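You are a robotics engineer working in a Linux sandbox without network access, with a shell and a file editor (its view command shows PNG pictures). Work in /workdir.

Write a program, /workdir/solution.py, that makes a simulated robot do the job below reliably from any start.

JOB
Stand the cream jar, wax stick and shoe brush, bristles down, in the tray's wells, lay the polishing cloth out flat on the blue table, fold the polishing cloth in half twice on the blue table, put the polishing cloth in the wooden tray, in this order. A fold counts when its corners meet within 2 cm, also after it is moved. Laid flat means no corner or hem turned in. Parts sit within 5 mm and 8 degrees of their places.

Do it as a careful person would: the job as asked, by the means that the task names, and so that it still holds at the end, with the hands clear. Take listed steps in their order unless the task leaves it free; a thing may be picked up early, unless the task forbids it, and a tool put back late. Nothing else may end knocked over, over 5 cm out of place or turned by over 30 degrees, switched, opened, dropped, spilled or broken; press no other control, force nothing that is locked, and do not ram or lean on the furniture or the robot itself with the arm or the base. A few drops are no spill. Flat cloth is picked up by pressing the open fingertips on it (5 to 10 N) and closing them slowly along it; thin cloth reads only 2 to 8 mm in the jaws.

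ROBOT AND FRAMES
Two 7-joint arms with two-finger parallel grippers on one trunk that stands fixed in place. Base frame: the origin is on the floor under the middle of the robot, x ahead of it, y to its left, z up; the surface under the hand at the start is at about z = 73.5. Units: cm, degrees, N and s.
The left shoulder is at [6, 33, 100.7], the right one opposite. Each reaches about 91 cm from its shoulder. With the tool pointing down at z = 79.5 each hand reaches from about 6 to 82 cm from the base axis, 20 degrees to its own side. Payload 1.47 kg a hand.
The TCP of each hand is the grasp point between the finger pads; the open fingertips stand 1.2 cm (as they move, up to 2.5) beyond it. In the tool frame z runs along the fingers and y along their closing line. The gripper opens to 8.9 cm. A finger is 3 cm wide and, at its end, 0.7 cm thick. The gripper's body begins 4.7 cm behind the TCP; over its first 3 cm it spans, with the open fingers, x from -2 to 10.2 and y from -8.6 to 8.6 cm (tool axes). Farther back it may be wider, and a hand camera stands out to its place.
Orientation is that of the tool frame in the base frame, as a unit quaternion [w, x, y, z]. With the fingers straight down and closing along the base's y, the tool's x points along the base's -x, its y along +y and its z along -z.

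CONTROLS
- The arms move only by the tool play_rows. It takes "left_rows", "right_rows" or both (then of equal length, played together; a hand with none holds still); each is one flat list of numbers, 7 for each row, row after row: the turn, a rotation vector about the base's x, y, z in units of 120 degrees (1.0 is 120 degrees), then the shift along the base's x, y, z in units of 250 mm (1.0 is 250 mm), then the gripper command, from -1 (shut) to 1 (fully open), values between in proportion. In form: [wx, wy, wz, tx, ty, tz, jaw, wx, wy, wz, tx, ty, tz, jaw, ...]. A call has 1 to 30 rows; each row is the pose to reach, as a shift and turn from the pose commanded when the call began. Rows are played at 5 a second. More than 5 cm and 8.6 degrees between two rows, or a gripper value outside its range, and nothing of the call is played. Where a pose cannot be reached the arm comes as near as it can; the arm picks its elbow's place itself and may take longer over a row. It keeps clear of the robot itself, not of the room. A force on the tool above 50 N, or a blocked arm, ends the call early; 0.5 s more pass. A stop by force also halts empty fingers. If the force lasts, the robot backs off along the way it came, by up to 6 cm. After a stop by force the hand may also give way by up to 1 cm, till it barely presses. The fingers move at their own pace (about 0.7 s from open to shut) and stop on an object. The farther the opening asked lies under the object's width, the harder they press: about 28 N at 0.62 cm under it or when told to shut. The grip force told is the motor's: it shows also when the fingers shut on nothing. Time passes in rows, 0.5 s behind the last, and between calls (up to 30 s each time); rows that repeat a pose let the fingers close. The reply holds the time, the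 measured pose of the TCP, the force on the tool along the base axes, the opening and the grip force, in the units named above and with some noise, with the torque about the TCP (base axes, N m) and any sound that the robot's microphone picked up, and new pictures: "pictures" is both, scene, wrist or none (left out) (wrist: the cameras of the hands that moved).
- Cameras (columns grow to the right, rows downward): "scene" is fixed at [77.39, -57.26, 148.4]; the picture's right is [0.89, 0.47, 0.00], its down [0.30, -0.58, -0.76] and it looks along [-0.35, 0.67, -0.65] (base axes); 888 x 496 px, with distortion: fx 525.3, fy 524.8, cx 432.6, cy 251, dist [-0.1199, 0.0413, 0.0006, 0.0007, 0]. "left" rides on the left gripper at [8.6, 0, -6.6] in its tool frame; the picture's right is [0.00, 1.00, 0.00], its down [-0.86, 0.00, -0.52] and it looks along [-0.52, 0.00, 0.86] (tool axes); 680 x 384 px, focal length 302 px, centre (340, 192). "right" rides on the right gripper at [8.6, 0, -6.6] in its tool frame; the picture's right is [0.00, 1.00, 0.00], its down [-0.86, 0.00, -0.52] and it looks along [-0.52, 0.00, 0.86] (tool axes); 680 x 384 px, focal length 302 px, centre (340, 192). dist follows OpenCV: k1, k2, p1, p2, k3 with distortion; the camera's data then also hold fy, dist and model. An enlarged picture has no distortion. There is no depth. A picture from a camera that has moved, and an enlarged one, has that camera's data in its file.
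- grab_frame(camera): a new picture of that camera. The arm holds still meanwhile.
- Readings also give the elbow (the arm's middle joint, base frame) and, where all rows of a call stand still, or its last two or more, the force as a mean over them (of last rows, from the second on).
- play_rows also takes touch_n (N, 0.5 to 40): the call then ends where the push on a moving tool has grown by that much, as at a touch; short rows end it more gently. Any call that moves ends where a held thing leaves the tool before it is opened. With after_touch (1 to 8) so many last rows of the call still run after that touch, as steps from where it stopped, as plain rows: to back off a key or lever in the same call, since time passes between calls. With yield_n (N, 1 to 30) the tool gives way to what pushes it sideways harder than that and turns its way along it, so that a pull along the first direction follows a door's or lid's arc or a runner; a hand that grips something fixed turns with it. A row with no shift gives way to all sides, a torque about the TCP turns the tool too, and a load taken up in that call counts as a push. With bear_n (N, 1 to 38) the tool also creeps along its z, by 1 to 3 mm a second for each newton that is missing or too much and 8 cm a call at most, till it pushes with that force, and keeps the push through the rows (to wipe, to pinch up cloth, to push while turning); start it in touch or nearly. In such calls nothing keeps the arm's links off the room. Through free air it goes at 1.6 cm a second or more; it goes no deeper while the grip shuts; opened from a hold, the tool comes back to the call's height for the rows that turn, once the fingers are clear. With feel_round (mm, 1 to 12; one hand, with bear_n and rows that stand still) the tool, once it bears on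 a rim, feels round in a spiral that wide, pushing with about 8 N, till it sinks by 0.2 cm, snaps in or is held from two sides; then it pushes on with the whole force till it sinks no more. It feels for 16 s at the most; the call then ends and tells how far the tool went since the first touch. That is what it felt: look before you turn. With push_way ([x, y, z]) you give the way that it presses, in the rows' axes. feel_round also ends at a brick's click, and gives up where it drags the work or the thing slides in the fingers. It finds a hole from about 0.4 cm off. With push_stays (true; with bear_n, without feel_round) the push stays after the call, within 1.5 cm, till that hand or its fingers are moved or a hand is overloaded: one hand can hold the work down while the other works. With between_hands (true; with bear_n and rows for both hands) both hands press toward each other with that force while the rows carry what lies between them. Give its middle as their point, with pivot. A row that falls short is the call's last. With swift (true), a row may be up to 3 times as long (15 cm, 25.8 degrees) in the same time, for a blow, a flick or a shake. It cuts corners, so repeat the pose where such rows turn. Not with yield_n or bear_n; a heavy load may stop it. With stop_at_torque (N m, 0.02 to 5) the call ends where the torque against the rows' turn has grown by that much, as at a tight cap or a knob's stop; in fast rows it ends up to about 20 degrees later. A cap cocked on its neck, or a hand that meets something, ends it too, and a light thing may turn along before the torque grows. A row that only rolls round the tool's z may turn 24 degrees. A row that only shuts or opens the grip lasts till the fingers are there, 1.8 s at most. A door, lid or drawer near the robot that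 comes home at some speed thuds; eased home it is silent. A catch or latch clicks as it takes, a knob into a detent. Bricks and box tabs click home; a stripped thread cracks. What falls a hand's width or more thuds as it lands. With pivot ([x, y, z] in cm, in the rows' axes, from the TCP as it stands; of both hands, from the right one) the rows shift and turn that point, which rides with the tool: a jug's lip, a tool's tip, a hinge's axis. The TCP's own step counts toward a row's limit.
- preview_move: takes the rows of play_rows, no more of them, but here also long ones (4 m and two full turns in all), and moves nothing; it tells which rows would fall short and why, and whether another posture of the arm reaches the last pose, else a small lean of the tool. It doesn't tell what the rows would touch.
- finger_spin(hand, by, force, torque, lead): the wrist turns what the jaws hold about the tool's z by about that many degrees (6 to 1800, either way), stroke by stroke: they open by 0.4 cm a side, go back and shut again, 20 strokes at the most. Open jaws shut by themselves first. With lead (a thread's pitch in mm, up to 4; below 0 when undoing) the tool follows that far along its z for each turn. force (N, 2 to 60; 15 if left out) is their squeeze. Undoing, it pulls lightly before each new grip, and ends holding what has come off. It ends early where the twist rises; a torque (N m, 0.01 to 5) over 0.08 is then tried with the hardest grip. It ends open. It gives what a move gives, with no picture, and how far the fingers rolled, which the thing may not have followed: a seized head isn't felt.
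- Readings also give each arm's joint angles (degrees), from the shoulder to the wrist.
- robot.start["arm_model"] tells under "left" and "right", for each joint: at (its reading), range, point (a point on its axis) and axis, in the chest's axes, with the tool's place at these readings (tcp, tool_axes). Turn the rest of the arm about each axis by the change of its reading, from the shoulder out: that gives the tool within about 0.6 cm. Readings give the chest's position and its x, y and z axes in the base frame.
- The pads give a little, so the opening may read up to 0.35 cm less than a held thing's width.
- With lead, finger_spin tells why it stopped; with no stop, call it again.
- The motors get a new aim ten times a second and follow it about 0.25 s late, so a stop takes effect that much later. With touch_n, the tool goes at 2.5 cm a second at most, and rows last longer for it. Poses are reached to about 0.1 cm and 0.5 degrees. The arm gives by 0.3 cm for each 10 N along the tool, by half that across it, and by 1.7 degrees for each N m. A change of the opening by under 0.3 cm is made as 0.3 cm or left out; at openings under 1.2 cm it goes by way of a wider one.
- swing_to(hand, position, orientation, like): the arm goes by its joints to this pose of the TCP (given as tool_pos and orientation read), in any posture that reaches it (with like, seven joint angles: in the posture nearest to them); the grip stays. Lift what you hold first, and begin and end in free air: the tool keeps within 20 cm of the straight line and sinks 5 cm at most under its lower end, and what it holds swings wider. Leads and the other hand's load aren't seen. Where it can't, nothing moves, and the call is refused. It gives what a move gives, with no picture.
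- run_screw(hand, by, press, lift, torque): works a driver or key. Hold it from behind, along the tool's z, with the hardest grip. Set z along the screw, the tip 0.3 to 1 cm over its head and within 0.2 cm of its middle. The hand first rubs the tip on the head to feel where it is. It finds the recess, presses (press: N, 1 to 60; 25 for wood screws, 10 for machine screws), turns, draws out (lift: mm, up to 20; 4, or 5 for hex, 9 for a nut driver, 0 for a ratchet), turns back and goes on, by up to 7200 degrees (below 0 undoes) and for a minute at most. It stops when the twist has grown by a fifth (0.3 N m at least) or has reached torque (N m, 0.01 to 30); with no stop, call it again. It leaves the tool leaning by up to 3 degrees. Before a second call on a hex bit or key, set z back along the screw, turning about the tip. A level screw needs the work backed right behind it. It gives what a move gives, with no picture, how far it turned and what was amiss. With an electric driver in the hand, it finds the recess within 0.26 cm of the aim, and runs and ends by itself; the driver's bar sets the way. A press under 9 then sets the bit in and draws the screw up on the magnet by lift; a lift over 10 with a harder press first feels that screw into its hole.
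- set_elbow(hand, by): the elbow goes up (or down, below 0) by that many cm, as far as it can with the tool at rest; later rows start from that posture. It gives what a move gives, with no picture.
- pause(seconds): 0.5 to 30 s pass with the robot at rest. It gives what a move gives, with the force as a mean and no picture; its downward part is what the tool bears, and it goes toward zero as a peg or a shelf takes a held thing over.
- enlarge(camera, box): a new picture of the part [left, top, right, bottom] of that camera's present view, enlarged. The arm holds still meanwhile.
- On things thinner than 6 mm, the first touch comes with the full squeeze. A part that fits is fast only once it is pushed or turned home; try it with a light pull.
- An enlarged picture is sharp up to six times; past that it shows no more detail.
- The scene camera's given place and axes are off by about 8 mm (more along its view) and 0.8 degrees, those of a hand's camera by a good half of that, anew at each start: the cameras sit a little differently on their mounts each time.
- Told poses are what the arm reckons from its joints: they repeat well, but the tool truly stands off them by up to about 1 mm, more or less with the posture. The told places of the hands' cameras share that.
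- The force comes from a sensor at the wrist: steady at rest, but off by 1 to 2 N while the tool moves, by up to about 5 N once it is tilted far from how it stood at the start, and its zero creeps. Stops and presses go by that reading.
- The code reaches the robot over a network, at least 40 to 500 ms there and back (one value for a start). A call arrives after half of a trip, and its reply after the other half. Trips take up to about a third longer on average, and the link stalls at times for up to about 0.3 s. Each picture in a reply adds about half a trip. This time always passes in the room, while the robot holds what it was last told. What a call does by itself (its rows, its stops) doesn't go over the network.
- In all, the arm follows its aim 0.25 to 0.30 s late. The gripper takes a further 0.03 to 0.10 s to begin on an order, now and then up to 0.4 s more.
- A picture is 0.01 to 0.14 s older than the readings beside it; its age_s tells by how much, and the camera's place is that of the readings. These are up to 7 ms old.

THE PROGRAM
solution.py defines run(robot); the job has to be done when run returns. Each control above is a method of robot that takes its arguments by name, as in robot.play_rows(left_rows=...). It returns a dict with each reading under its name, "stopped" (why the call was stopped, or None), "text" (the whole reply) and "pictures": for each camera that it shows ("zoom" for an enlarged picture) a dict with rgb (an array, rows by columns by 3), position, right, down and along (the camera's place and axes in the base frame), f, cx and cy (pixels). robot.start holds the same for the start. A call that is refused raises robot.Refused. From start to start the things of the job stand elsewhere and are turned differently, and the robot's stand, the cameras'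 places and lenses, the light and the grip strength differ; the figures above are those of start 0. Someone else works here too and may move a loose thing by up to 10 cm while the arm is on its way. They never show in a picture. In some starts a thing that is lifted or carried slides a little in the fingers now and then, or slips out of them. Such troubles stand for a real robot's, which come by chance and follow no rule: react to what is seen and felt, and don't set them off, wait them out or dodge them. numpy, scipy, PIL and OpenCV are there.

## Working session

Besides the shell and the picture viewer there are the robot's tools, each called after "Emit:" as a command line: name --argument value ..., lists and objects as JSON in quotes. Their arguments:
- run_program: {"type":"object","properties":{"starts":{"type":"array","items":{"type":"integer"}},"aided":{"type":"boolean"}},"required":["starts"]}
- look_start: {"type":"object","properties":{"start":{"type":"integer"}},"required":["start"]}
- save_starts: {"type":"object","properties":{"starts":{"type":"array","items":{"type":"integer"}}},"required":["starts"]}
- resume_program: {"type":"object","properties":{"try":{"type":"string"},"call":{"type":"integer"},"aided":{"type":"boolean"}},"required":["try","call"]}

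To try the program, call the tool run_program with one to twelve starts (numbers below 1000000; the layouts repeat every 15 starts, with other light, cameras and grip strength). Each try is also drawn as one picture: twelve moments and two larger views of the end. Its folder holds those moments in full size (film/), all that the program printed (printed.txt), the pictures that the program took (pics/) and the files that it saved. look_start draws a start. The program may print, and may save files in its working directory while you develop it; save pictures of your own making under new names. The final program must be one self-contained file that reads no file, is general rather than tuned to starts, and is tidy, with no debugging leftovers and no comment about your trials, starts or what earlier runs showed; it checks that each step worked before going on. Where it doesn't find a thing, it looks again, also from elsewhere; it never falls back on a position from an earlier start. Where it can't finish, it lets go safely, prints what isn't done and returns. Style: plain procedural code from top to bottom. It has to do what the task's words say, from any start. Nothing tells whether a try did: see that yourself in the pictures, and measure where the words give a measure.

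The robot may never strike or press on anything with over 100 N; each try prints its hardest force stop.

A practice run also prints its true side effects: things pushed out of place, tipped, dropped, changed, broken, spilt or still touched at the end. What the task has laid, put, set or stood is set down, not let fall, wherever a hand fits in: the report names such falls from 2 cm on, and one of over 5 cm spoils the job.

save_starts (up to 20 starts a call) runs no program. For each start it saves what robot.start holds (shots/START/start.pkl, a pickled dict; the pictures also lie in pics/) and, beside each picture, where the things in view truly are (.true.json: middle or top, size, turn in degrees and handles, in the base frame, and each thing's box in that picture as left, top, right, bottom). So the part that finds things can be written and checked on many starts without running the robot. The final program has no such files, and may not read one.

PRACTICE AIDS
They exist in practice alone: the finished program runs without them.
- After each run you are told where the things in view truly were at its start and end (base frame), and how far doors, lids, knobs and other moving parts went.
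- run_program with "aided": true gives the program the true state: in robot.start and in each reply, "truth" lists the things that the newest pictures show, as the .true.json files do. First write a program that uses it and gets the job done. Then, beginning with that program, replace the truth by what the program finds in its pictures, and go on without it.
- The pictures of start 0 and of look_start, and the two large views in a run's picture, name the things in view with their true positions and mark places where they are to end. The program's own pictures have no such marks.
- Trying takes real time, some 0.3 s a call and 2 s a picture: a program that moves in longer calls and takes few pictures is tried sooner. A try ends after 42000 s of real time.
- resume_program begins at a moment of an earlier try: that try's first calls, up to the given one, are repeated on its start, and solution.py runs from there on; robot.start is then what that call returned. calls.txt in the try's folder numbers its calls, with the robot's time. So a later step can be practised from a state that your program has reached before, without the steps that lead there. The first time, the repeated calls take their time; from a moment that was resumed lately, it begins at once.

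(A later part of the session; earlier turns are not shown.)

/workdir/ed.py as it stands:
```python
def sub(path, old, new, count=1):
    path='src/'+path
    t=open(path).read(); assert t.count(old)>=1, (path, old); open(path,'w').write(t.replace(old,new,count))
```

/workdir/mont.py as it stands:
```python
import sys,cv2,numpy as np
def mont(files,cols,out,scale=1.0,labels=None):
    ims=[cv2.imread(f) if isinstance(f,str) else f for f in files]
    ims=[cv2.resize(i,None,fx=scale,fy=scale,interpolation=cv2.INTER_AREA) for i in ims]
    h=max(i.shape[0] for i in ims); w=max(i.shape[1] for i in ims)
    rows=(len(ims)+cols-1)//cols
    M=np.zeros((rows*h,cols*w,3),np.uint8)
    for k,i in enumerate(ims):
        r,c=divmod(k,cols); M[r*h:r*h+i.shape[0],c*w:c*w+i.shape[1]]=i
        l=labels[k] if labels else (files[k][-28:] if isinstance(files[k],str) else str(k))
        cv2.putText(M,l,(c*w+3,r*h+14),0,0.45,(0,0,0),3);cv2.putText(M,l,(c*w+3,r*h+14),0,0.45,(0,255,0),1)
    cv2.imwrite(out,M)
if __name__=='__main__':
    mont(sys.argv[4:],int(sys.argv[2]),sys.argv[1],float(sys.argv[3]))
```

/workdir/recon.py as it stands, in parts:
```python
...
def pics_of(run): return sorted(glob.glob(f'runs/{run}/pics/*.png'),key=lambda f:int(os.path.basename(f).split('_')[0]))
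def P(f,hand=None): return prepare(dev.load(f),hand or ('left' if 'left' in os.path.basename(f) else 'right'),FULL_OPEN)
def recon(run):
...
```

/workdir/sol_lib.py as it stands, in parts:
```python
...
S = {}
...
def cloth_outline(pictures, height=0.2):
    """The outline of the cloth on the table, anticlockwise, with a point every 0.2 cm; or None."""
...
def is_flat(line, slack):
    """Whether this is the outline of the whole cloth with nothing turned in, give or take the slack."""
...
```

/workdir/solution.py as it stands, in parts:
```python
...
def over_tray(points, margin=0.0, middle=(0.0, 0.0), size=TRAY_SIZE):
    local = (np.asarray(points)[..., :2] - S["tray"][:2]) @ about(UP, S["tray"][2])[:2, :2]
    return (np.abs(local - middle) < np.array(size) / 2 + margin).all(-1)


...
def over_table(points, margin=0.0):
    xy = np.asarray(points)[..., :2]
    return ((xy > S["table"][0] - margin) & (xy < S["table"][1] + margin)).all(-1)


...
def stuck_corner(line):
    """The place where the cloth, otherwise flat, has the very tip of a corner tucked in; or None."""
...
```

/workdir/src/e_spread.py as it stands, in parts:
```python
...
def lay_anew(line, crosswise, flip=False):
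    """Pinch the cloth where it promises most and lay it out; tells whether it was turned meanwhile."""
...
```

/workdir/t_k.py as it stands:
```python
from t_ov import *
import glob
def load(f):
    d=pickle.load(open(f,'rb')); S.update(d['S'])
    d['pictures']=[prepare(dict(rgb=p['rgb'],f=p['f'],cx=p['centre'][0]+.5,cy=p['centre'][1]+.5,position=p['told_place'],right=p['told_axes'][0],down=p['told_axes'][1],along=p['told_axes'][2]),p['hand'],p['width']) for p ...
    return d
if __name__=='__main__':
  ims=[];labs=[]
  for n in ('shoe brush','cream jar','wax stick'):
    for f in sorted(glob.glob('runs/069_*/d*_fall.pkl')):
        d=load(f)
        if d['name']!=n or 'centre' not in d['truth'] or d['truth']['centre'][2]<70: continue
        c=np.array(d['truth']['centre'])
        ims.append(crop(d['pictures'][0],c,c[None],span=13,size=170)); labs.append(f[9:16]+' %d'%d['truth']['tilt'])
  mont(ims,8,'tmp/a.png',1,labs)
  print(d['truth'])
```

View /workdir/tmp/a.png

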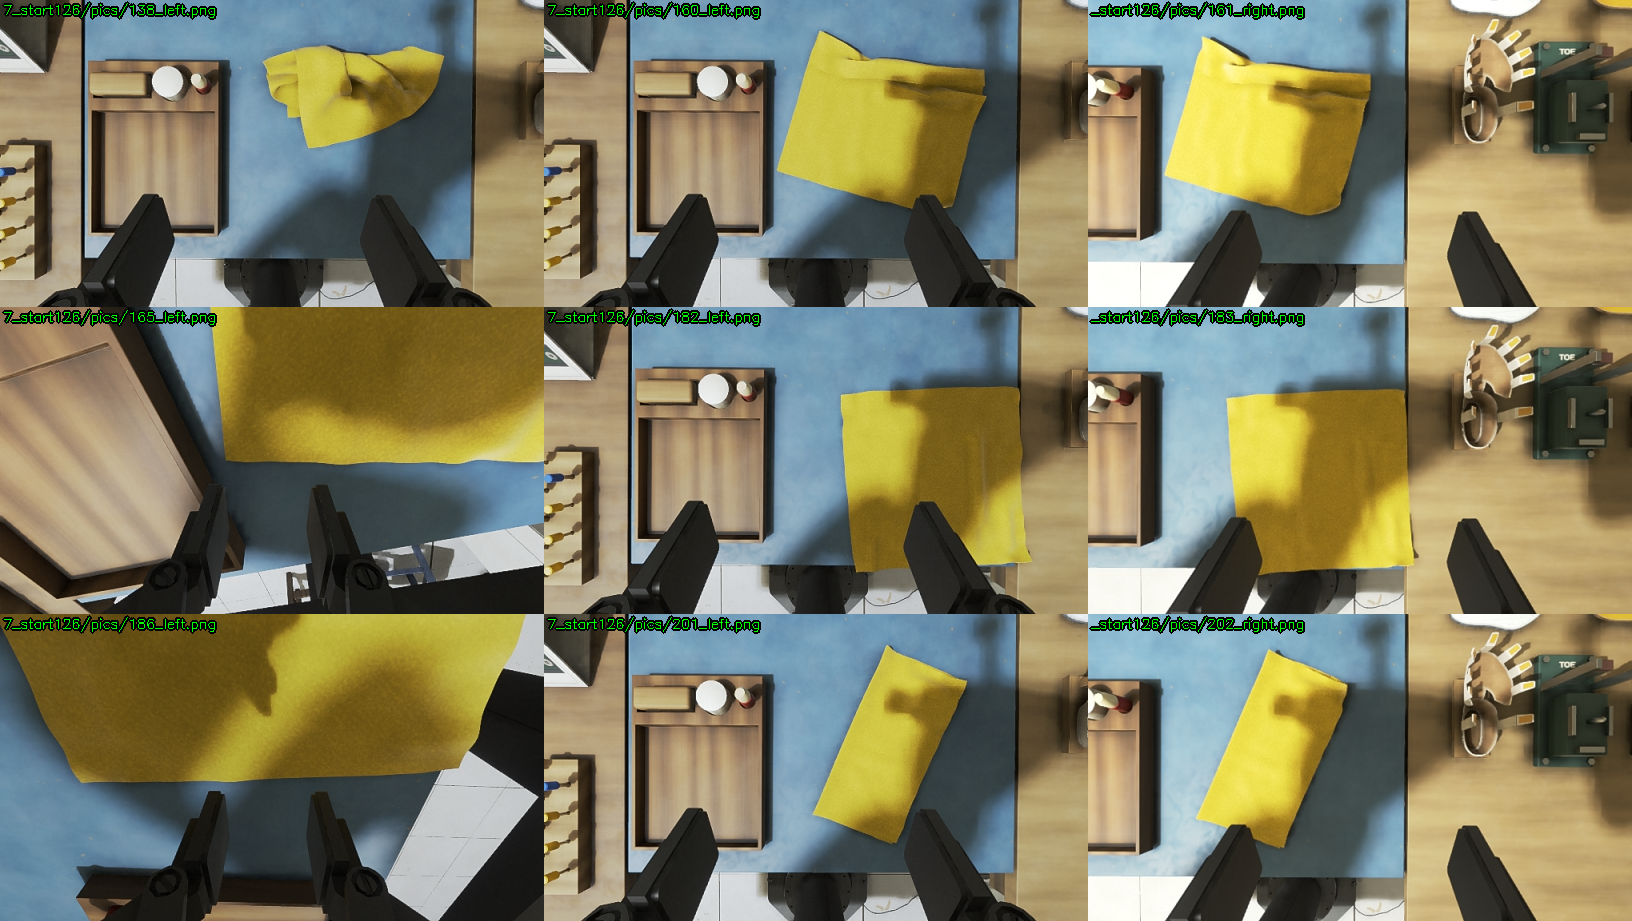

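```bash
cd /workdir && cat recon.py; cat chk_run.py; sed -n 534,560p solution.py; sed -n 667,687p solution.py; sed -n 800,843p solution.py; sed -n 1353,1447p solution.py
```

```text
from t_k import *
import os
L.note=lambda *a:None
L.zooms=lambda l:None
def pics_of(run): return sorted(glob.glob(f'runs/{run}/pics/*.png'),key=lambda f:int(os.path.basename(f).split('_')[0]))
def P(f,hand=None): return prepare(dev.load(f),hand or ('left' if 'left' in os.path.basename(f) else 'right'),FULL_OPEN)
def recon(run):
    sf=f'runs/{run}/state.pkl'
    if os.path.exists(sf): S.update(pickle.load(open(sf,'rb'))); return
    S.update(z=73.5,table=None,mount=dict.fromkeys(HANDS,np.zeros(6)),width=dict.fromkeys(HANDS,FULL_OPEN),done=3,drawn=0,carried={},misses=[],slide={},doubtful=[],alarm=np.zeros(2))
    fs=pics_of(run)[3:10]
    pictures=[P(f) for f in fs[:2]]
    S['cast']={p['hand']:measure_cast(p) for p in pictures}
    S['table']=measure_table(pictures); over=P(fs[2]); S['tray']=search_tray(pictures)
    for hand,own in (('left',fs[3:5]),('right',fs[5:7])):
        pictures+=[P(f) for f in own]
        calibrate_camera(hand,[p for p in pictures if p['hand']==hand])
    S["tray"], quality = fit_tray(pictures, fit_tray(pictures[:2], S["tray"], reaches=(10, 6, 4, 2))[0], calibrate=True)
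    S["table"] = measure_table(pictures[:2])
    S["edge"] = edge_near(over, S["table"][0][0], np.arange(-20.0, 5.0, 0.5))
    S['stood']=list(THINGS); S['frames']={n:well_frame(n) for n in THINGS}
    print(run,S['tray'],quality,S['edge'])
    pickle.dump(dict(S),open(sf,'wb'))
if __name__=='__main__':
    import sys
    for r in sorted(glob.glob('runs/%s_*'%sys.argv[1])): recon(r[5:])
import sys,glob,os,cv2,numpy as np
from mont import mont
runs=sorted(glob.glob('runs/%s_*'%sys.argv[1]))
flat=[];zs=[];lf=[];lz=[]
def cropc(f,size=330):
    im=cv2.imread(f); l=np.log(cv2.GaussianBlur(im.astype(np.float32),(0,0),1)+12)
    m=((l[...,1]-l[...,0])>0.45+0.45*np.maximum(l[...,2]-l[...,1],0)).astype(np.uint8)
    n,lab,st,c=cv2.connectedComponentsWithStats(m)
    if n<2: return cv2.resize(im,(size,size))
    i=1+st[1:,4].argmax(); x,y=st[i,0]+st[i,2]//2,st[i,1]+st[i,3]//2
    p=cv2.copyMakeBorder(im,size,size,size,size,cv2.BORDER_CONSTANT)
    return p[y+size//2:y+size//2+size,x+size//2:x+size//2+size]
for r in runs:
    ps=sorted(glob.glob(r+'/pics/*.png'),key=lambda f:int(os.path.basename(f).split('_')[0]))
    z=[i for i,f in enumerate(ps) if 'zoom' in f]
    if not z: print(r,'no zoom'); continue
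    k=z[-6] if len(z)>=6 else z[0]
    flat.append(cropc(ps[k-6])); lf.append(r[9:]+' '+os.path.basename(ps[k-6]))
    for j in z[-6::2]:
        im=cv2.imread(ps[j]); s=250/max(im.shape[:2]); zs.append(cv2.resize(im,None,fx=s,fy=s,interpolation=cv2.INTER_AREA)); lz.append(r[14:])
mont(flat,4,'tmp/flat.png',1.15,lf); mont(zs,6,'tmp/folds.png',1,lz)


def measure_table(pictures):
    """The blue table's lowest and highest x and y."""
    grid = map_points((20, -70), (105, 70), 0.4, 0.0)
    blue = np.any([sample(colours(picture)["blue"], project(picture, grid)) > 0.5 for picture in pictures], 0)
    labels, count = ndimage.label(ndimage.binary_opening(blue, iterations=2))
    if not count:
        return None
    spots = grid[labels == np.argmax(np.bincount(labels[labels > 0]))][:, :2]
    return np.percentile(spots, [0.1, 99.9], axis=0) + [[-0.2], [0.2]]


def edge_near(picture, x, ys, reaches):
    """The x of the edge that runs along these ys near this x, at the height of the table; or None."""
    edge = None
    for reach in reaches:
        points = np.stack(np.broadcast_arrays(edge or x, ys, S["z"]), -1)
        found, _, strength = find_edges(picture, points, np.array([0.0, 1.0, 0.0]), reach)
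        spots = on_level(picture, found[strength > 0.5], 0.0)
        edge = np.median(spots[:, 0]) if len(spots) > len(ys) / 4 else edge
    return edge


# ---------------------------------------------------------------- finding the three things
# A thing's frame is (middle of its foot, its axes).



def over_tray(points, margin=0.0, middle=(0.0, 0.0), size=TRAY_SIZE):
    local = (np.asarray(points)[..., :2] - S["tray"][:2]) @ about(UP, S["tray"][2])[:2, :2]
    return (np.abs(local - middle) < np.array(size) / 2 + margin).all(-1)


def over_bay(points, margin=0.0):
    return over_tray(points, margin, BAY_MIDDLE, BAY_SIZE)


def over_table(points, margin=0.0):
    xy = np.asarray(points)[..., :2]
    return ((xy > S["table"][0] - margin) & (xy < S["table"][1] + margin)).all(-1)


def ground(points):
    """The height over the table of the top on which a thing rests at these points."""
    return np.where(over_bay(points), TRAY_FLOOR, TRAY_HEIGHT * over_tray(points, 0.5))


    return spots[np.argmin(length(spots - near))]


def lane():
    """The y of the middle of the free table beside the tray."""
    (_, right), (_, left) = S["table"]
    sides = on_tray(rectangle((0, 0), TRAY_SIZE))[:, 1]
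    return (right + sides.min()) / 2 if sides.min() - right > left - sides.max() else (left + sides.max()) / 2


def feel_table(spot):
    """Measure the table's height by touching it."""
    travel({"right": pose(at_height(spot, 6.0), 0.0)})
    if touch_down("right", 8.0):
        S["now"] = S["robot"].pause(seconds=0.5)
        S["z"] = tcp("right")[2] - tip_length(FULL_OPEN) - 0.03 * max(force("right")[2], 0.0)


def survey(attempt):
    """Find the table and the tray, and see how the cameras sit on the hands; tells whether that worked."""
    S["mount"] = dict.fromkeys(HANDS, np.zeros(6))
    move({hand: [raised(hand, 30.0), pose(at_height((46.0, SIDE[hand] * 25.0), 33.0), 0.0)] for hand in HANDS},
         step=4.8, settle=0)
    pictures = look_down(attempt)
    S["cast"] = {picture["hand"]: measure_cast(picture) for picture in pictures}
    S["table"] = measure_table(pictures)
    if S["table"] is None:
        return False
    feel_table(free_spot(pictures, (45.0, -20.0), 7.0))
    travel({"right": pose(at_height((S["table"][0][0] + 0.5, -12.0), 14.0), -90.0)})
    over_edge = take_picture("right")
    S["tray"] = search_tray(pictures)
    for hand, views in (("left", [((2, -2), 18.5, -90, 10), ((1, -2), 11.0, 0, 15)]),
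                        ("right", [((2, -10), 20.0, 90, 31), ((-2, -7), 11.5, 40, 20)])):
        park(OTHER[hand])
        for offset, height, heading, pitch in views:
            travel({hand: reaching(hand, at_height(S["tray"][:2] + offset, height), heading, pitch * way(heading))})
            pictures.append(take_picture(hand))
        calibrate_camera(hand, [picture for picture in pictures if picture["hand"] == hand])
    S["tray"], quality = fit_tray(pictures, fit_tray(pictures[:2], S["tray"], reaches=(10, 6, 4, 2))[0], calibrate=True)
    S["table"] = measure_table(pictures[:2])
    S["edge"] = edge_near(over_edge, S["table"][0][0], np.arange(-20.0, 5.0, 0.5), reaches=(60, 18, 5))
    return quality > 0.3 and S["edge"] is not None

def pinch_pose(spot, heading, pitch=0.0, width=PINCH_WIDTH):
    """The pose at which the fingertips rest on the table at this spot."""
    lean = pitch * way(heading)
    axes = tool_axes(heading, lean)
    return pose(at_height(spot, 0.0) - tip_length(width) * axes[:, 2] + 1.2 * np.sign(pitch) * axes[:, 0], heading, lean)


def pinch_options(line, corner):
    """For each hand the poses that pinch the cloth near an outline's corner, each with its cost."""
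    cell, options = 0.1, {hand: [] for hand in HANDS}
    mask = cv2.fillPoly(np.zeros((200, 200), np.uint8), [np.int32(np.round((line - corner["tip"]) / cell)) + 100], 1)
    depth = cell * ndimage.distance_transform_edt(mask)
    offsets = np.mgrid[-6.4:6.5:0.2, -6.4:6.5:0.2].reshape(2, -1).T
    on_table = over_table(corner["tip"] + offsets, -2.5)
    for heading in angle_of(corner["legs"][0]) + np.arange(0, 360, 15):
        tips = rectangle((0, 0), (1.8, PINCH_WIDTH + 1.2)) @ about(UP, heading)[:2, :2].T
        fitting = offsets[on_table & (sample(depth, (offsets[:, None] + tips) / cell + 100).min(1) >= 0.6)]
        for hand in HANDS if len(fitting) else ():
            offset, own = fitting[np.argmin(length(fitting))], nearest_turn(heading, outward(hand, corner["tip"]))
            for pitch in sorted(range(-25, 26, 5), key=abs):
                hand_pose = pinch_pose(corner["tip"] + offset, own, pitch)
                cost = strain(hand, hand_pose) + abs(pitch) / 8 + length(offset) / 2
                if cost < np.inf and clearance(hand_points(hand_pose), None) > 0.4:
                    options[hand].append((cost, hand_pose))
                    break
    return options


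def rub(pushes, widths):
    """Open or shut the fingertips slowly, pressed down so far; a hand that slides keeps one of them at rest."""
    rows = {}
    for hand, push in pushes.items():
        start, slide, (_, y, z) = opening(hand), S["slide"][hand], axes_now(hand).T
        rows[hand] = [[0, 0, 0, *(slide * (w - start) / 2 * y - (tip_length(w) - tip_length(start)) * z - push * UP) / 25,
                       jaw_command(w)] for w in [widths[0], *widths, widths[-1], widths[-1]]]
    S["width"].update(dict.fromkeys(pushes, widths[-1]))
    play(rows)


def hover_over(hand, grasp):
    return reaching(hand, *shifted(grasp, 7.0 * UP), spare=0.3)


def hover(grasps, line, width):
    """Bring the open hands over these grasps; tells whether the cloth is still where it was seen."""
    travel({hand: hover_over(hand, own) for hand, own in grasps.items()}, dict.fromkeys(grasps, width), height=10.0)
    return not has_moved(line, take_picture(next(iter(grasps))))


def come_down(grasps):
    """Lower the hands to these grasps, each till its fingertips touch."""
    move({hand: [shifted(own, 1.4 * UP)] for hand, own in grasps.items()}, step=0.5, settle=0, touch_n=6.0)
    for hand, own in grasps.items():
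        go(hand, shifted(own, -0.5 * UP), step=0.25, settle=0, touch_n=3.0)


def pinch(grasps, push, slides):
    """Press the open fingertips on the cloth, close them and lift a little."""
    S["width"].update(dict.fromkeys(grasps, PINCH_WIDTH))
    come_down(grasps)
    S["slide"].update(zip(grasps, slides))
    rub(dict.fromkeys(grasps, push), np.linspace(PINCH_WIDTH, 0.0, 8))
    move({hand: [shifted(pose_now(hand), 1.5 * UP)] for hand in grasps}, step=0.75, settle=2)


def pinch_rim(grasps, line):
    """Pinch the cloth near its rim, with the inner fingers at rest; gives the hands that then hold it."""
    holding = []
    for attempt in range(3):
        inward = {hand: unit(line.mean(0) - own[0][:2]) for hand, own in grasps.items() if hand not in holding}
        pinch({hand: shifted(grasps[hand], 0.5 * attempt * np.append(own, 0.0)) for hand, own in inward.items()},
              0.42, [np.clip(1.5 * own @ way(grasps[hand][1] + 90), -1, 1) for hand, own in inward.items()])
        holding = [hand for hand in grasps if opening(hand) >= ONE_LAYER]
        if len(holding) == len(grasps):
            break
        release([hand for hand in grasps if hand not in holding])
    return holding


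def room_to_open(hand):
    """How wide the pinching fingers can open where they are, up to a little more than before the pinch."""
    for width in np.arange(PINCH_WIDTH + 1.0, 1.4, -0.5):
        opened = shifted(pose_now(hand), S["slide"][hand] * width / 2 * axes_now(hand)[:, 1] + 0.3 * UP)
        if clearance(hand_points(opened, width), None) > 0.3:
            break
    return width


def release(hands):
    """Set the pinched cloth down and rub the pinched ridge flat with the opening fingertips."""
    for hand in hands:
        touch_down(hand, tcp(hand)[2] - S["z"] - tip_length(0.0) + 0.2, push=2.5, step=0.25)
    rub(dict.fromkeys(hands, 0.12), [0.0, *np.linspace(1.0, min(map(room_to_open, hands)), 8)])
    move({hand: [raised(hand, 8.0)] for hand in hands}, step=2.0, settle=0)
```

```bash
cd /workdir && cat t_k.py | head -20; cat build.py | head -40; sed -i 's/np.arange(-20.0, 5.0, 0.5))/np.arange(-20.0, 5.0, 0.5),reaches=(60,18,5))/' recon.py
cat > t_mg.py <<'E'
from recon import *
import sys
from multiprocessing import Pool
def one(r):
    run=r[5:]
    import io,contextlib
    with contextlib.redirect_stdout(io.StringIO()): recon(run)
    ps=pics_of(run); z=[i for i,f in enumerate(ps) if 'zoom' in f]
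    k=z[-6]
    line=cloth_outline([P(ps[k-6]),P(ps[k-5])])
    t=S['table']
    return '%s table %s edge %.1f flat %s margins near %.1f right %.1f far %.1f'%(run,np.round(t,1).tolist(),S['edge'],is_flat(line,0.3),line[:,0].min()-t[0][0],line[:,1].min()-t[0][1],t[1][0]-line[:,0].max())
rs=sorted(glob.glob('runs/09[237]_*'))
with Pool(4) as p:
    for s in p.map(one,rs,1): print(s)
E
timeout 560 python3 t_mg.py
```

```text
from t_ov import *
import glob
def load(f):
    d=pickle.load(open(f,'rb')); S.update(d['S'])
    d['pictures']=[prepare(dict(rgb=p['rgb'],f=p['f'],cx=p['centre'][0]+.5,cy=p['centre'][1]+.5,position=p['told_place'],right=p['told_axes'][0],down=p['told_axes'][1],along=p['told_axes'][2]),p['hand'],p['width']) for p in d['pictures']]
    return d
if __name__=='__main__':
  ims=[];labs=[]
  for n in ('shoe brush','cream jar','wax stick'):
    for f in sorted(glob.glob('runs/069_*/d*_fall.pkl')):
        d=load(f)
        if d['name']!=n or 'centre' not in d['truth'] or d['truth']['centre'][2]<70: continue
        c=np.array(d['truth']['centre'])
        ims.append(crop(d['pictures'][0],c,c[None],span=13,size=170)); labs.append(f[9:16]+' %d'%d['truth']['tilt'])
  mont(ims,8,'tmp/a.png',1,labs)
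  print(d['truth'])
import sys,glob,re
parts=sorted(glob.glob('src/[a-y]_*.py'))
mode=sys.argv[1] if len(sys.argv)>1 else 'dbg'
txt=''.join(open(p).read() for p in parts)
open('sol_lib.py','w').write(txt)
if mode=='final':
    txt=''.join(l for l in txt.splitlines(True) if not l.rstrip().endswith('#DBG'))
    txt=re.sub(r'\n{4,}','\n\n\n',txt)
elif mode!='dbg': txt+='\n\n'+open(mode).read()
open('solution.py','w').write(txt)
compile(txt,'solution.py','exec')
092_start102 table [[34.2, -31.8], [84.2, 33.0]] edge 34.0 flat True margins near 3.8 right 7.3 far 15.8
092_start103 table [[34.2, -31.8], [84.2, 32.6]] edge 34.0 flat True margins near 3.1 right 5.8 far 17.3
092_start104 table [[34.2, -26.6], [84.2, 37.8]] edge 33.9 flat True margins near 3.8 right 5.9 far 16.4
092_start105 table [[35.4, -31.8], [84.2, 33.0]] edge 34.1 flat True margins near 4.0 right 5.5 far 14.7
092_start106 table [[34.2, -26.6], [84.2, 37.8]] edge 34.0 flat True margins near 4.0 right 5.9 far 16.2
092_start107 table [[34.6, -31.8], [84.2, 33.0]] edge 34.1 flat True margins near 3.0 right 6.1 far 16.5
092_start108 table [[35.0, -41.4], [84.2, 23.0]] edge 34.1 flat True margins near 3.1 right 3.6 far 16.3
092_start109 table [[35.0, -26.6], [84.2, 37.8]] edge 34.1 flat True margins near 3.9 right 6.0 far 15.2
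092_start110 table [[34.6, -31.8], [84.2, 32.6]] edge 33.9 flat True margins near 3.9 right 5.8 far 15.2
092_start111 table [[35.4, -31.8], [84.2, 33.0]] edge 33.9 flat True margins near 2.5 right 6.0 far 15.7
092_start112 table [[34.6, -31.8], [84.2, 33.0]] edge 34.0 flat True margins near 4.3 right 6.8 far 15.4
092_start113 table [[35.0, -31.8], [84.2, 33.0]] edge 34.0 flat True margins near 3.0 right 5.5 far 16.2
093_start1017 table [[34.2, -32.2], [84.2, 33.0]] edge 33.9 flat True margins near 4.2 right 6.3 far 16.0
093_start114 table [[35.4, -31.8], [84.2, 32.6]] edge 34.1 flat True margins near 2.3 right 7.2 far 16.1
093_start115 table [[35.0, -31.8], [84.2, 32.6]] edge 34.0 flat True margins near 4.0 right 5.5 far 14.9
093_start116 table [[35.4, -31.8], [84.2, 32.6]] edge 34.0 flat True margins near 2.9 right 6.1 far 15.7
093_start2018 table [[34.2, -31.8], [84.2, 32.6]] edge 34.1 flat True margins near 4.1 right 4.5 far 14.6
093_start3019 table [[35.8, -26.6], [84.2, 37.8]] edge 35.8 flat True margins near 4.3 right 5.9 far 13.8
093_start4020 table [[34.2, -31.8], [84.2, 32.6]] edge 34.0 flat True margins near 2.7 right 4.4 far 16.9
093_start5021 table [[34.6, -31.4], [84.2, 33.0]] edge 34.1 flat True margins near 3.6 right 5.7 far 16.3
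093_start6022 table [[34.2, -31.8], [84.2, 32.6]] edge 33.8 flat True margins near 3.6 right 6.3 far 16.3
093_start7023 table [[35.0, -41.4], [84.2, 23.0]] edge 34.0 flat True margins near 4.4 right 4.4 far 14.7
093_start8024 table [[35.0, -26.6], [84.2, 37.8]] edge 34.1 flat True margins near 4.6 right 3.6 far 14.2
093_start9025 table [[35.0, -31.8], [84.2, 32.6]] edge 33.9 flat True margins near 3.4 right 5.9 far 15.9
097_start117 table [[34.6, -31.8], [84.2, 33.0]] edge 34.0 flat True margins near 3.8 right 5.8 far 15.9
097_start118 table [[34.2, -31.8], [84.2, 33.0]] edge 34.0 flat True margins near 4.2 right 6.0 far 15.5
097_start119 table [[34.6, -26.6], [84.2, 37.8]] edge 34.0 flat True margins near 3.8 right 5.9 far 15.8
097_start120 table [[34.8, -31.8], [84.2, 33.0]] edge 34.0 flat True margins near 4.2 right 6.4 far 14.4
097_start121 table [[34.2, -26.6], [84.2, 37.8]] edge 34.0 flat True margins near 3.1 right 3.2 far 16.9
097_start122 table [[34.6, -31.4], [84.2, 33.0]] edge 34.0 flat True margins near 2.7 right 4.8 far 16.5
097_start123 table [[34.6, -41.4], [84.2, 23.0]] edge 34.0 flat True margins near 2.7 right 4.6 far 15.4
097_start124 table [[35.0, -27.0], [84.2, 37.8]] edge 34.0 flat True margins near 3.8 right 7.3 far 15.1
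097_start125 table [[34.2, -31.8], [84.2, 32.6]] edge 34.1 flat True margins near 3.8 right 5.8 far 16.1
097_start126 table [[34.6, -31.8], [84.2, 32.6]] edge 34.0 flat True margins near -1.7 right -1.5 far 20.2
097_start127 table [[35.0, -31.8], [84.2, 33.0]] edge 34.0 flat True margins near 4.0 right 6.5 far 14.6
097_start128 table [[35.0, -31.8], [84.2, 32.6]] edge 34.1 flat True margins near 3.7 right 5.2 far 13.9
```

```bash
cd /workdir && grep -ln "def spread_cloth" src/* && grep -n -A26 "def spread_cloth" src/e*.py
```

```text
src/e_spread.py
358:def spread_cloth():
359-    """Hang and lay the cloth till it lies flat; gives its outline, or None."""
360-    S["doubtful"], unturned, nearly, wipes, wiped = [], 0, 0, 0, False
361-    for attempt in range(60):
362-        line = see_cloth(None if attempt else (66.0, lane()))
363-        if time.time() - LOG[1] > 3600: return None  #DBG
364-        if line is None:
365-            continue
366-        stuck = stuck_corner(line) if wipes < 4 else None
367-        if stuck is not None and wiped:
368-            S["doubtful"], wiped = [stuck], False
369-            lay_anew(line, 0.0, flip=True)
370-        elif stuck is not None:
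371-            dump('wipe', pictures=S['pictures'], line=line, truth=cloth_truth())  #DBG
372-            wipe_corner(line, stuck)
373-            wipes, wiped = wipes + 1, True
374-        elif is_flat(line, 0.15 * max(0, nearly + wipes - 2)):
375-            dump('flat', pictures=S['pictures'], line=line, truth=cloth_truth())  #DBG
376-            return line
377-        else:
378-            nearly += is_flat(line, 1.0)
379-            turned = lay_anew(line, 3.0 * unturned)
380-            unturned = 0 if turned or area(line) < HALF_OPEN else unturned + 1
381-    return None
```

```bash
cd /workdir && python3 - <<'E'
from ed import sub
sub('e_spread.py','''"""Hang and lay the cloth till it lies flat; gives its outline, or None."""''','''"""Hang and lay the cloth till it lies flat and wholly on the table; gives its outline, or None."""''')
sub('e_spread.py','''        if stuck is not None and wiped:
''','''        if not over_table(line).all() or over_tray(line).any():
            lay_anew(line, 0.0)
        elif stuck is not None and wiped:
''')
E
python3 build.py final && diff old/solution097.py solution.py; cp solution.py old/solution098.py; cp -r src old/src098; md5sum solution.py
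```

```text
1652c1652
<     """Hang and lay the cloth till it lies flat; gives its outline, or None."""
---
>     """Hang and lay the cloth till it lies flat and wholly on the table; gives its outline, or None."""
1659c1659,1661
<         if stuck is not None and wiped:
---
>         if not over_table(line).all() or over_tray(line).any():
>             lay_anew(line, 0.0)
>         elif stuck is not None and wiped:
9c543950bceffe55f2424545037fa937  solution.py
```

```bash
cd /workdir && python3 - <<'E'
from ed import sub
sub('e_spread.py','''        stuck = stuck_corner(line) if wipes < 4 else None
        if not over_table(line).all() or over_tray(line).any():
            lay_anew(line, 0.0)
        elif stuck is not None and wiped:
''','''        on_table = over_table(line).all() and not over_tray(line).any()
        stuck = stuck_corner(line) if on_table and wipes < 4 else None
        if stuck is not None and wiped:
''')
sub('e_spread.py','''elif is_flat(line, 0.15 * max''','''elif on_table and is_flat(line, 0.15 * max''')
E
python3 build.py final && diff old/solution097.py solution.py; cp solution.py old/solution098.py; rm -r old/src098; cp -r src old/src098; md5sum solution.py
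```

```text
1652c1652
<     """Hang and lay the cloth till it lies flat; gives its outline, or None."""
---
>     """Hang and lay the cloth till it lies flat and wholly on the table; gives its outline, or None."""
1658c1658,1659
<         stuck = stuck_corner(line) if wipes < 4 else None
---
>         on_table = over_table(line).all() and not over_tray(line).any()
>         stuck = stuck_corner(line) if on_table and wipes < 4 else None
1665c1666
<         elif is_flat(line, 0.15 * max(0, nearly + wipes - 2)):
---
>         elif on_table and is_flat(line, 0.15 * max(0, nearly + wipes - 2)):
2a02710fe36441888ee90fc68ad8038e  solution.py
```

Emit:
run_program --starts '[126,129,130,131,132,133,134,135,136,137,138,139]' --aided false

```text
start 126: the program ran to its end; ended at 1019 s after 504 calls; force stops 0; side effects: none; picture: runs/098_start126/film.png
truly, at the start (base frame, cm): shoe brush middle [70.6, 18.2, 75.2], turned 96.0 degrees; cream jar middle [77.8, 26.6, 75.5], turned 10.0 degrees; wax stick middle [66.6, -8.1, 76.5], turned -152.0 degrees; polishing cloth middle [70.0, -10.6, 75.5], its own corners [[71.4, 2.1, 73.6], [71.2, -10.1, 73.6], [77.7, -22.3, 73.6], [61.8, -7.9, 73.6]], 32% lying open; blue table top [59.0, 0.5, 73.5], turned 0.0 degrees; wooden tray top [48.5, 20.0, 74.1], turned -90.0 degrees; top plate middle [37.2, 59.5, 75.8], turned -90.0 degrees; guide plate middle [29.0, 59.5, 75.3], turned -90.0 degrees; medium punch middle [33.2, 44.0, 76.5], turned -90.0 degrees; medium punch middle [37.6, 44.0, 76.5], turned -90.0 degrees; die base middle [46.5, 59.5, 78.6], turned -90.0 degrees; large punch middle [42.0, 44.0, 76.5], turned -90.0 degrees; ninth strap end middle [58.6, -38.8, 82.3], turned to 125.0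 degrees (shut 0.0, open 125.0); small punch middle [35.4, 40.0, 76.5], turned -90.0 degrees; medium punch middle [46.4, 44.0, 76.5], turned -90.0 degrees; small punch middle [39.8, 40.0, 76.5], turned -90.0 degrees
truly, at the end (base frame, cm): shoe brush middle [61.8, 24.6, 75.8], turned 89.0 degrees; cream jar middle [61.8, 16.8, 76.1], turned -20.0 degrees; wax stick middle [61.9, 12.0, 77.0], turned 135.0 degrees; polishing cloth middle [49.0, 20.2, 74.6], its own corners [[42.0, 27.1, 74.6], [42.1, 27.2, 74.9], [42.4, 27.4, 74.9], [42.2, 27.2, 74.2]], 25% lying open; blue table top [59.0, 0.5, 73.5], turned 0.0 degrees; wooden tray top [48.5, 19.9, 74.1], turned -90.0 degrees; small punch middle [35.4, 40.0, 76.5], turned -90.0 degrees; small punch middle [39.8, 40.0, 76.5], turned -90.0 degrees; medium punch middle [37.6, 44.0, 76.5], turned -90.0 degrees; medium punch middle [33.2, 44.0, 76.5], turned -90.0 degrees; small punch middle [44.2, 40.0, 76.5], turned -90.0 degrees; large punch middle [42.0, 44.0, 76.5], turned -90.0 degrees; medium punch middle [46.4, 44.0, 76.5], turned -90.0 degrees; medium punch middle [48.6, 40.0, 76.5], turned -90.0 degrees; small punch middle [50.8, 44.0, 76.5], turned -90.0 degrees; punch rack middle [42.0, 42.0, 74.6], turned -90.0 degrees
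truly, parts that move: ninth strap end turns from 0 (shut) to 125 (open) degrees: 125 at the start, 125 to 125 on the way, 125 at the end; first strap end turns from 0 (shut) to 125 (open) degrees: 125 at the start, 125 to 125 on the way, 125 at the end; eighth strap end turns from 0 (shut) to 125 (open) degrees: 125 at the start, 125 to 125 on the way, 125 at the end; third strap end turns from 0 (shut) to 125 (open) degrees: 125 at the start, 125 to 125 on the way, 125 at the end; seventh strap end turns from 0 (shut) to 125 (open) degrees: 125 at the start, 125 to 125 on the way, 125 at the end; sixth strap end turns from 0 (shut) to 125 (open) degrees: 125 at the start, 125 to 125 on the way, 125 at the end; second strap end turns from 0 (shut) to 125 (open) degrees: 125 at the start, 125 to 125 on the way, 125 at the end; fourth strap end turns from 0 (shut) to 125 (open) degrees: 125 at the start, 125 to 125 on the way, 125 at the end

start 129: the program ran to its end; ended at 666 s after 337 calls; force stops 0; side effects: none; picture: runs/098_start129/film.png
truly, at the start (base frame, cm): shoe brush middle [78.4, 19.6, 75.2], turned 92.0 degrees; cream jar middle [70.7, 5.9, 75.5], turned 95.0 degrees; wax stick middle [68.9, -0.1, 76.4], turned 51.0 degrees; polishing cloth middle [68.3, -14.4, 75.5], its own corners [[66.0, -3.7, 73.6], [67.8, -12.7, 73.6], [77.4, -23.2, 73.6], [61.4, -13.5, 73.6]], 25% lying open; blue table top [59.0, 0.5, 73.5], turned 0.0 degrees; wooden tray top [48.5, 20.0, 74.1], turned -90.0 degrees; small punch middle [39.8, 40.0, 76.5], turned -90.0 degrees; small punch middle [44.2, 40.0, 76.5], turned -90.0 degrees; small punch middle [35.4, 40.0, 76.5], turned -90.0 degrees; wooden tray middle [52.0, 20.0, 74.8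], turned -90.0 degrees; medium punch middle [48.6, 40.0, 76.5], turned -90.0 degrees; medium punch middle [37.6, 44.0, 76.5], turned -90.0 degrees; large punch middle [42.0, 44.0, 76.5], turned -90.0 degrees; medium punch middle [46.4, 44.0, 76.5], turned -90.0 degrees; medium punch middle [33.2, 44.0, 76.5], turned -90.0 degrees; punch rack middle [42.0, 42.0, 74.6], turned -90.0 degrees
truly, at the end (base frame, cm): shoe brush middle [61.7, 24.7, 75.8], turned 90.0 degrees; cream jar middle [61.8, 17.1, 76.1], turned -70.0 degrees; wax stick middle [61.8, 12.2, 77.0], turned -68.0 degrees; polishing cloth middle [48.8, 20.3, 74.5], its own corners [[41.8, 26.9, 74.4], [41.9, 27.0, 74.2], [42.2, 27.7, 74.9], [41.6, 27.2, 74.9]], 26% lying open; blue table top [59.0, 0.5, 73.5], turned 0.0 degrees; wooden tray top [48.5, 20.0, 74.1], turned -90.0 degrees; small punch middle [35.4, 40.0, 76.5], turned -90.0 degrees; small punch middle [39.8, 40.0, 76.5], turned -90.0 degrees; medium punch middle [33.2, 44.0, 76.5], turned -90.0 degrees; small punch middle [44.2, 40.0, 76.5], turned -90.0 degrees; large punch middle [42.0, 44.0, 76.5], turned -90.0 degrees; medium punch middle [46.4, 44.0, 76.5], turned -90.0 degrees; medium punch middle [48.6, 40.0, 76.5], turned -90.0 degrees; punch rack middle [42.0, 42.0, 74.6], turned -90.0 degrees; small punch middle [50.8, 44.0, 76.5], turned -90.0 degrees; eighth strap end middle [58.6, -45.2, 82.3], turned to 125.0 degrees (shut 0.0, open 125.0)
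truly, parts that move: ninth strap end turns from 0 (shut) to 125 (open) degrees: 125 at the start, 125 to 125 on the way, 125 at the end; first strap end turns from 0 (shut) to 125 (open) degrees: 125 at the start, 125 to 125 on the way, 125 at the end; second strap end turns from 0 (shut) to 125 (open) degrees: 125 at the start, 125 to 125 on the way, 125 at the end; eighth strap end turns from 0 (shut) to 125 (open) degrees: 125 at the start, 125 to 125 on the way, 125 at the end; third strap end turns from 0 (shut) to 125 (open) degrees: 125 at the start, 125 to 125 on the way, 125 at the end; fourth strap end turns from 0 (shut) to 125 (open) degrees: 125 at the start, 125 to 125 on the way, 125 at the end; fifth strap end turns from 0 (shut) to 125 (open) degrees: 125 at the start, 125 to 125 on the way, 125 at the end; seventh strap end turns from 0 (shut) to 125 (open) degrees: 125 at the start, 125 to 125 on the way, 125 at the end

start 130: the program ran to its end; ended at 1013 s after 513 calls; force stops 0; side effects: none; picture: runs/098_start130/film.png
truly, at the start (base frame, cm): shoe brush middle [73.2, 26.9, 75.2], turned -159.0 degrees; cream jar middle [64.9, 3.6, 75.5], turned -62.0 degrees; wax stick middle [73.0, 14.8, 76.4], turned 79.0 degrees; polishing cloth middle [80.4, -8.2, 75.6], its own corners [[78.8, 3.9, 73.6], [82.6, -6.0, 73.6], [86.8, -17.2, 67.9], [74.7, -6.6, 75.4]], 18% lying open; blue table top [59.0, 0.5, 73.5], turned 0.0 degrees; wooden tray top [48.5, 20.0, 74.1], turned -90.0 degrees; top plate middle [37.2, 59.5, 75.8], turned -90.0 degrees; guide plate middle [29.0, 59.5, 75.3], turned -90.0 degrees; ninth strap end middle [58.6, -38.8, 82.3], turned to 125.0 degrees (shut 0.0, open 125.0); medium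 punch middle [33.2, 44.0, 76.5], turned -90.0 degrees; medium punch middle [37.6, 44.0, 76.5], turned -90.0 degrees; die base middle [46.5, 59.5, 78.6], turned -90.0 degrees; first strap end middle [62.2, -38.3, 82.2], turned to 125.0 degrees (shut 0.0, open 125.0); large punch middle [42.0, 44.0, 76.5], turned -90.0 degrees; small punch middle [35.4, 40.0, 76.5], turned -90.0 degrees; second strap end middle [64.5, -38.3, 82.2], turned to 125.0 degrees (shut 0.0, open 125.0)
truly, at the end (base frame, cm): shoe brush middle [61.8, 24.6, 75.8], turned 90.0 degrees; cream jar middle [61.7, 17.0, 76.1], turned -152.0 degrees; wax stick middle [61.8, 12.1, 77.0], turned -11.0 degrees; polishing cloth middle [48.9, 20.0, 74.6], its own corners [[41.5, 27.4, 74.3], [41.4, 26.7, 75.1], [42.4, 26.6, 75.3], [41.5, 25.2, 74.4]], 27% lying open; blue table top [59.0, 0.5, 73.5], turned 0.0 degrees; wooden tray top [48.5, 20.0, 74.1], turned -90.0 degrees; small punch middle [35.4, 40.0, 76.5], turned -90.0 degrees; small punch middle [39.8, 40.0, 76.5], turned -90.0 degrees; medium punch middle [37.6, 44.0, 76.5], turned -90.0 degrees; medium punch middle [33.2, 44.0, 76.5], turned -90.0 degrees; small punch middle [44.2, 40.0, 76.5], turned -90.0 degrees; large punch middle [42.0, 44.0, 76.5], turned -90.0 degrees; medium punch middle [46.4, 44.0, 76.5], turned -90.0 degrees; medium punch middle [48.6, 40.0, 76.5], turned -90.0 degrees; small punch middle [50.8, 44.0, 76.5], turned -90.0 degrees; punch rack middle [42.0, 42.0, 74.6], turned -90.0 degrees
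truly, parts that move: ninth strap end turns from 0 (shut) to 125 (open) degrees: 125 at the start, 125 to 125 on the way, 125 at the end; first strap end turns from 0 (shut) to 125 (open) degrees: 125 at the start, 125 to 125 on the way, 125 at the end; second strap end turns from 0 (shut) to 125 (open) degrees: 125 at the start, 125 to 125 on the way, 125 at the end; eighth strap end turns from 0 (shut) to 125 (open) degrees: 125 at the start, 125 to 125 on the way, 125 at the end; third strap end turns from 0 (shut) to 125 (open) degrees: 125 at the start, 125 to 125 on the way, 125 at the end; fourth strap end turns from 0 (shut) to 125 (open) degrees: 125 at the start, 125 to 125 on the way, 125 at the end; fifth strap end turns from 0 (shut) to 125 (open) degrees: 125 at the start, 125 to 125 on the way, 125 at the end; seventh strap end turns from 0 (shut) to 125 (open) degrees: 125 at the start, 125 to 125 on the way, 125 at the end

start 131: the program ran to its end; ended at 669 s after 304 calls; force stops 0; side effects: none; picture: runs/098_start131/film.png
truly, at the start (base frame, cm): shoe brush middle [69.7, 4.5, 75.2], turned 22.0 degrees; cream jar middle [57.3, 3.3, 75.5], turned -127.0 degrees; wax stick middle [68.9, 26.7, 76.4], turned -94.0 degrees; polishing cloth middle [71.6, -14.1, 75.2], its own corners [[70.9, -4.1, 73.6], [72.5, -13.3, 73.6], [79.3, -21.3, 73.7], [63.4, -12.8, 73.9]], 20% lying open; blue table top [59.0, 0.5, 73.5], turned 0.0 degrees; wooden tray top [48.5, 20.0, 74.1], turned -90.0 degrees; top plate middle [37.2, 59.5, 75.8], turned -90.0 degrees; guide plate middle [29.0, 59.5, 75.3], turned -90.0 degrees; rib rest middle [29.0, 59.5, 74.1], turned -90.0 degrees; medium punch middle [33.2, 44.0, 76.5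], turned -90.0 degrees; die base middle [46.5, 59.5, 78.6], turned -90.0 degrees; medium punch middle [37.6, 44.0, 76.5], turned -90.0 degrees; large punch middle [42.0, 44.0, 76.5], turned -90.0 degrees; small punch middle [35.4, 40.0, 76.5], turned -90.0 degrees; medium punch middle [46.4, 44.0, 76.5], turned -90.0 degrees; small punch middle [39.8, 40.0, 76.5], turned -90.0 degrees
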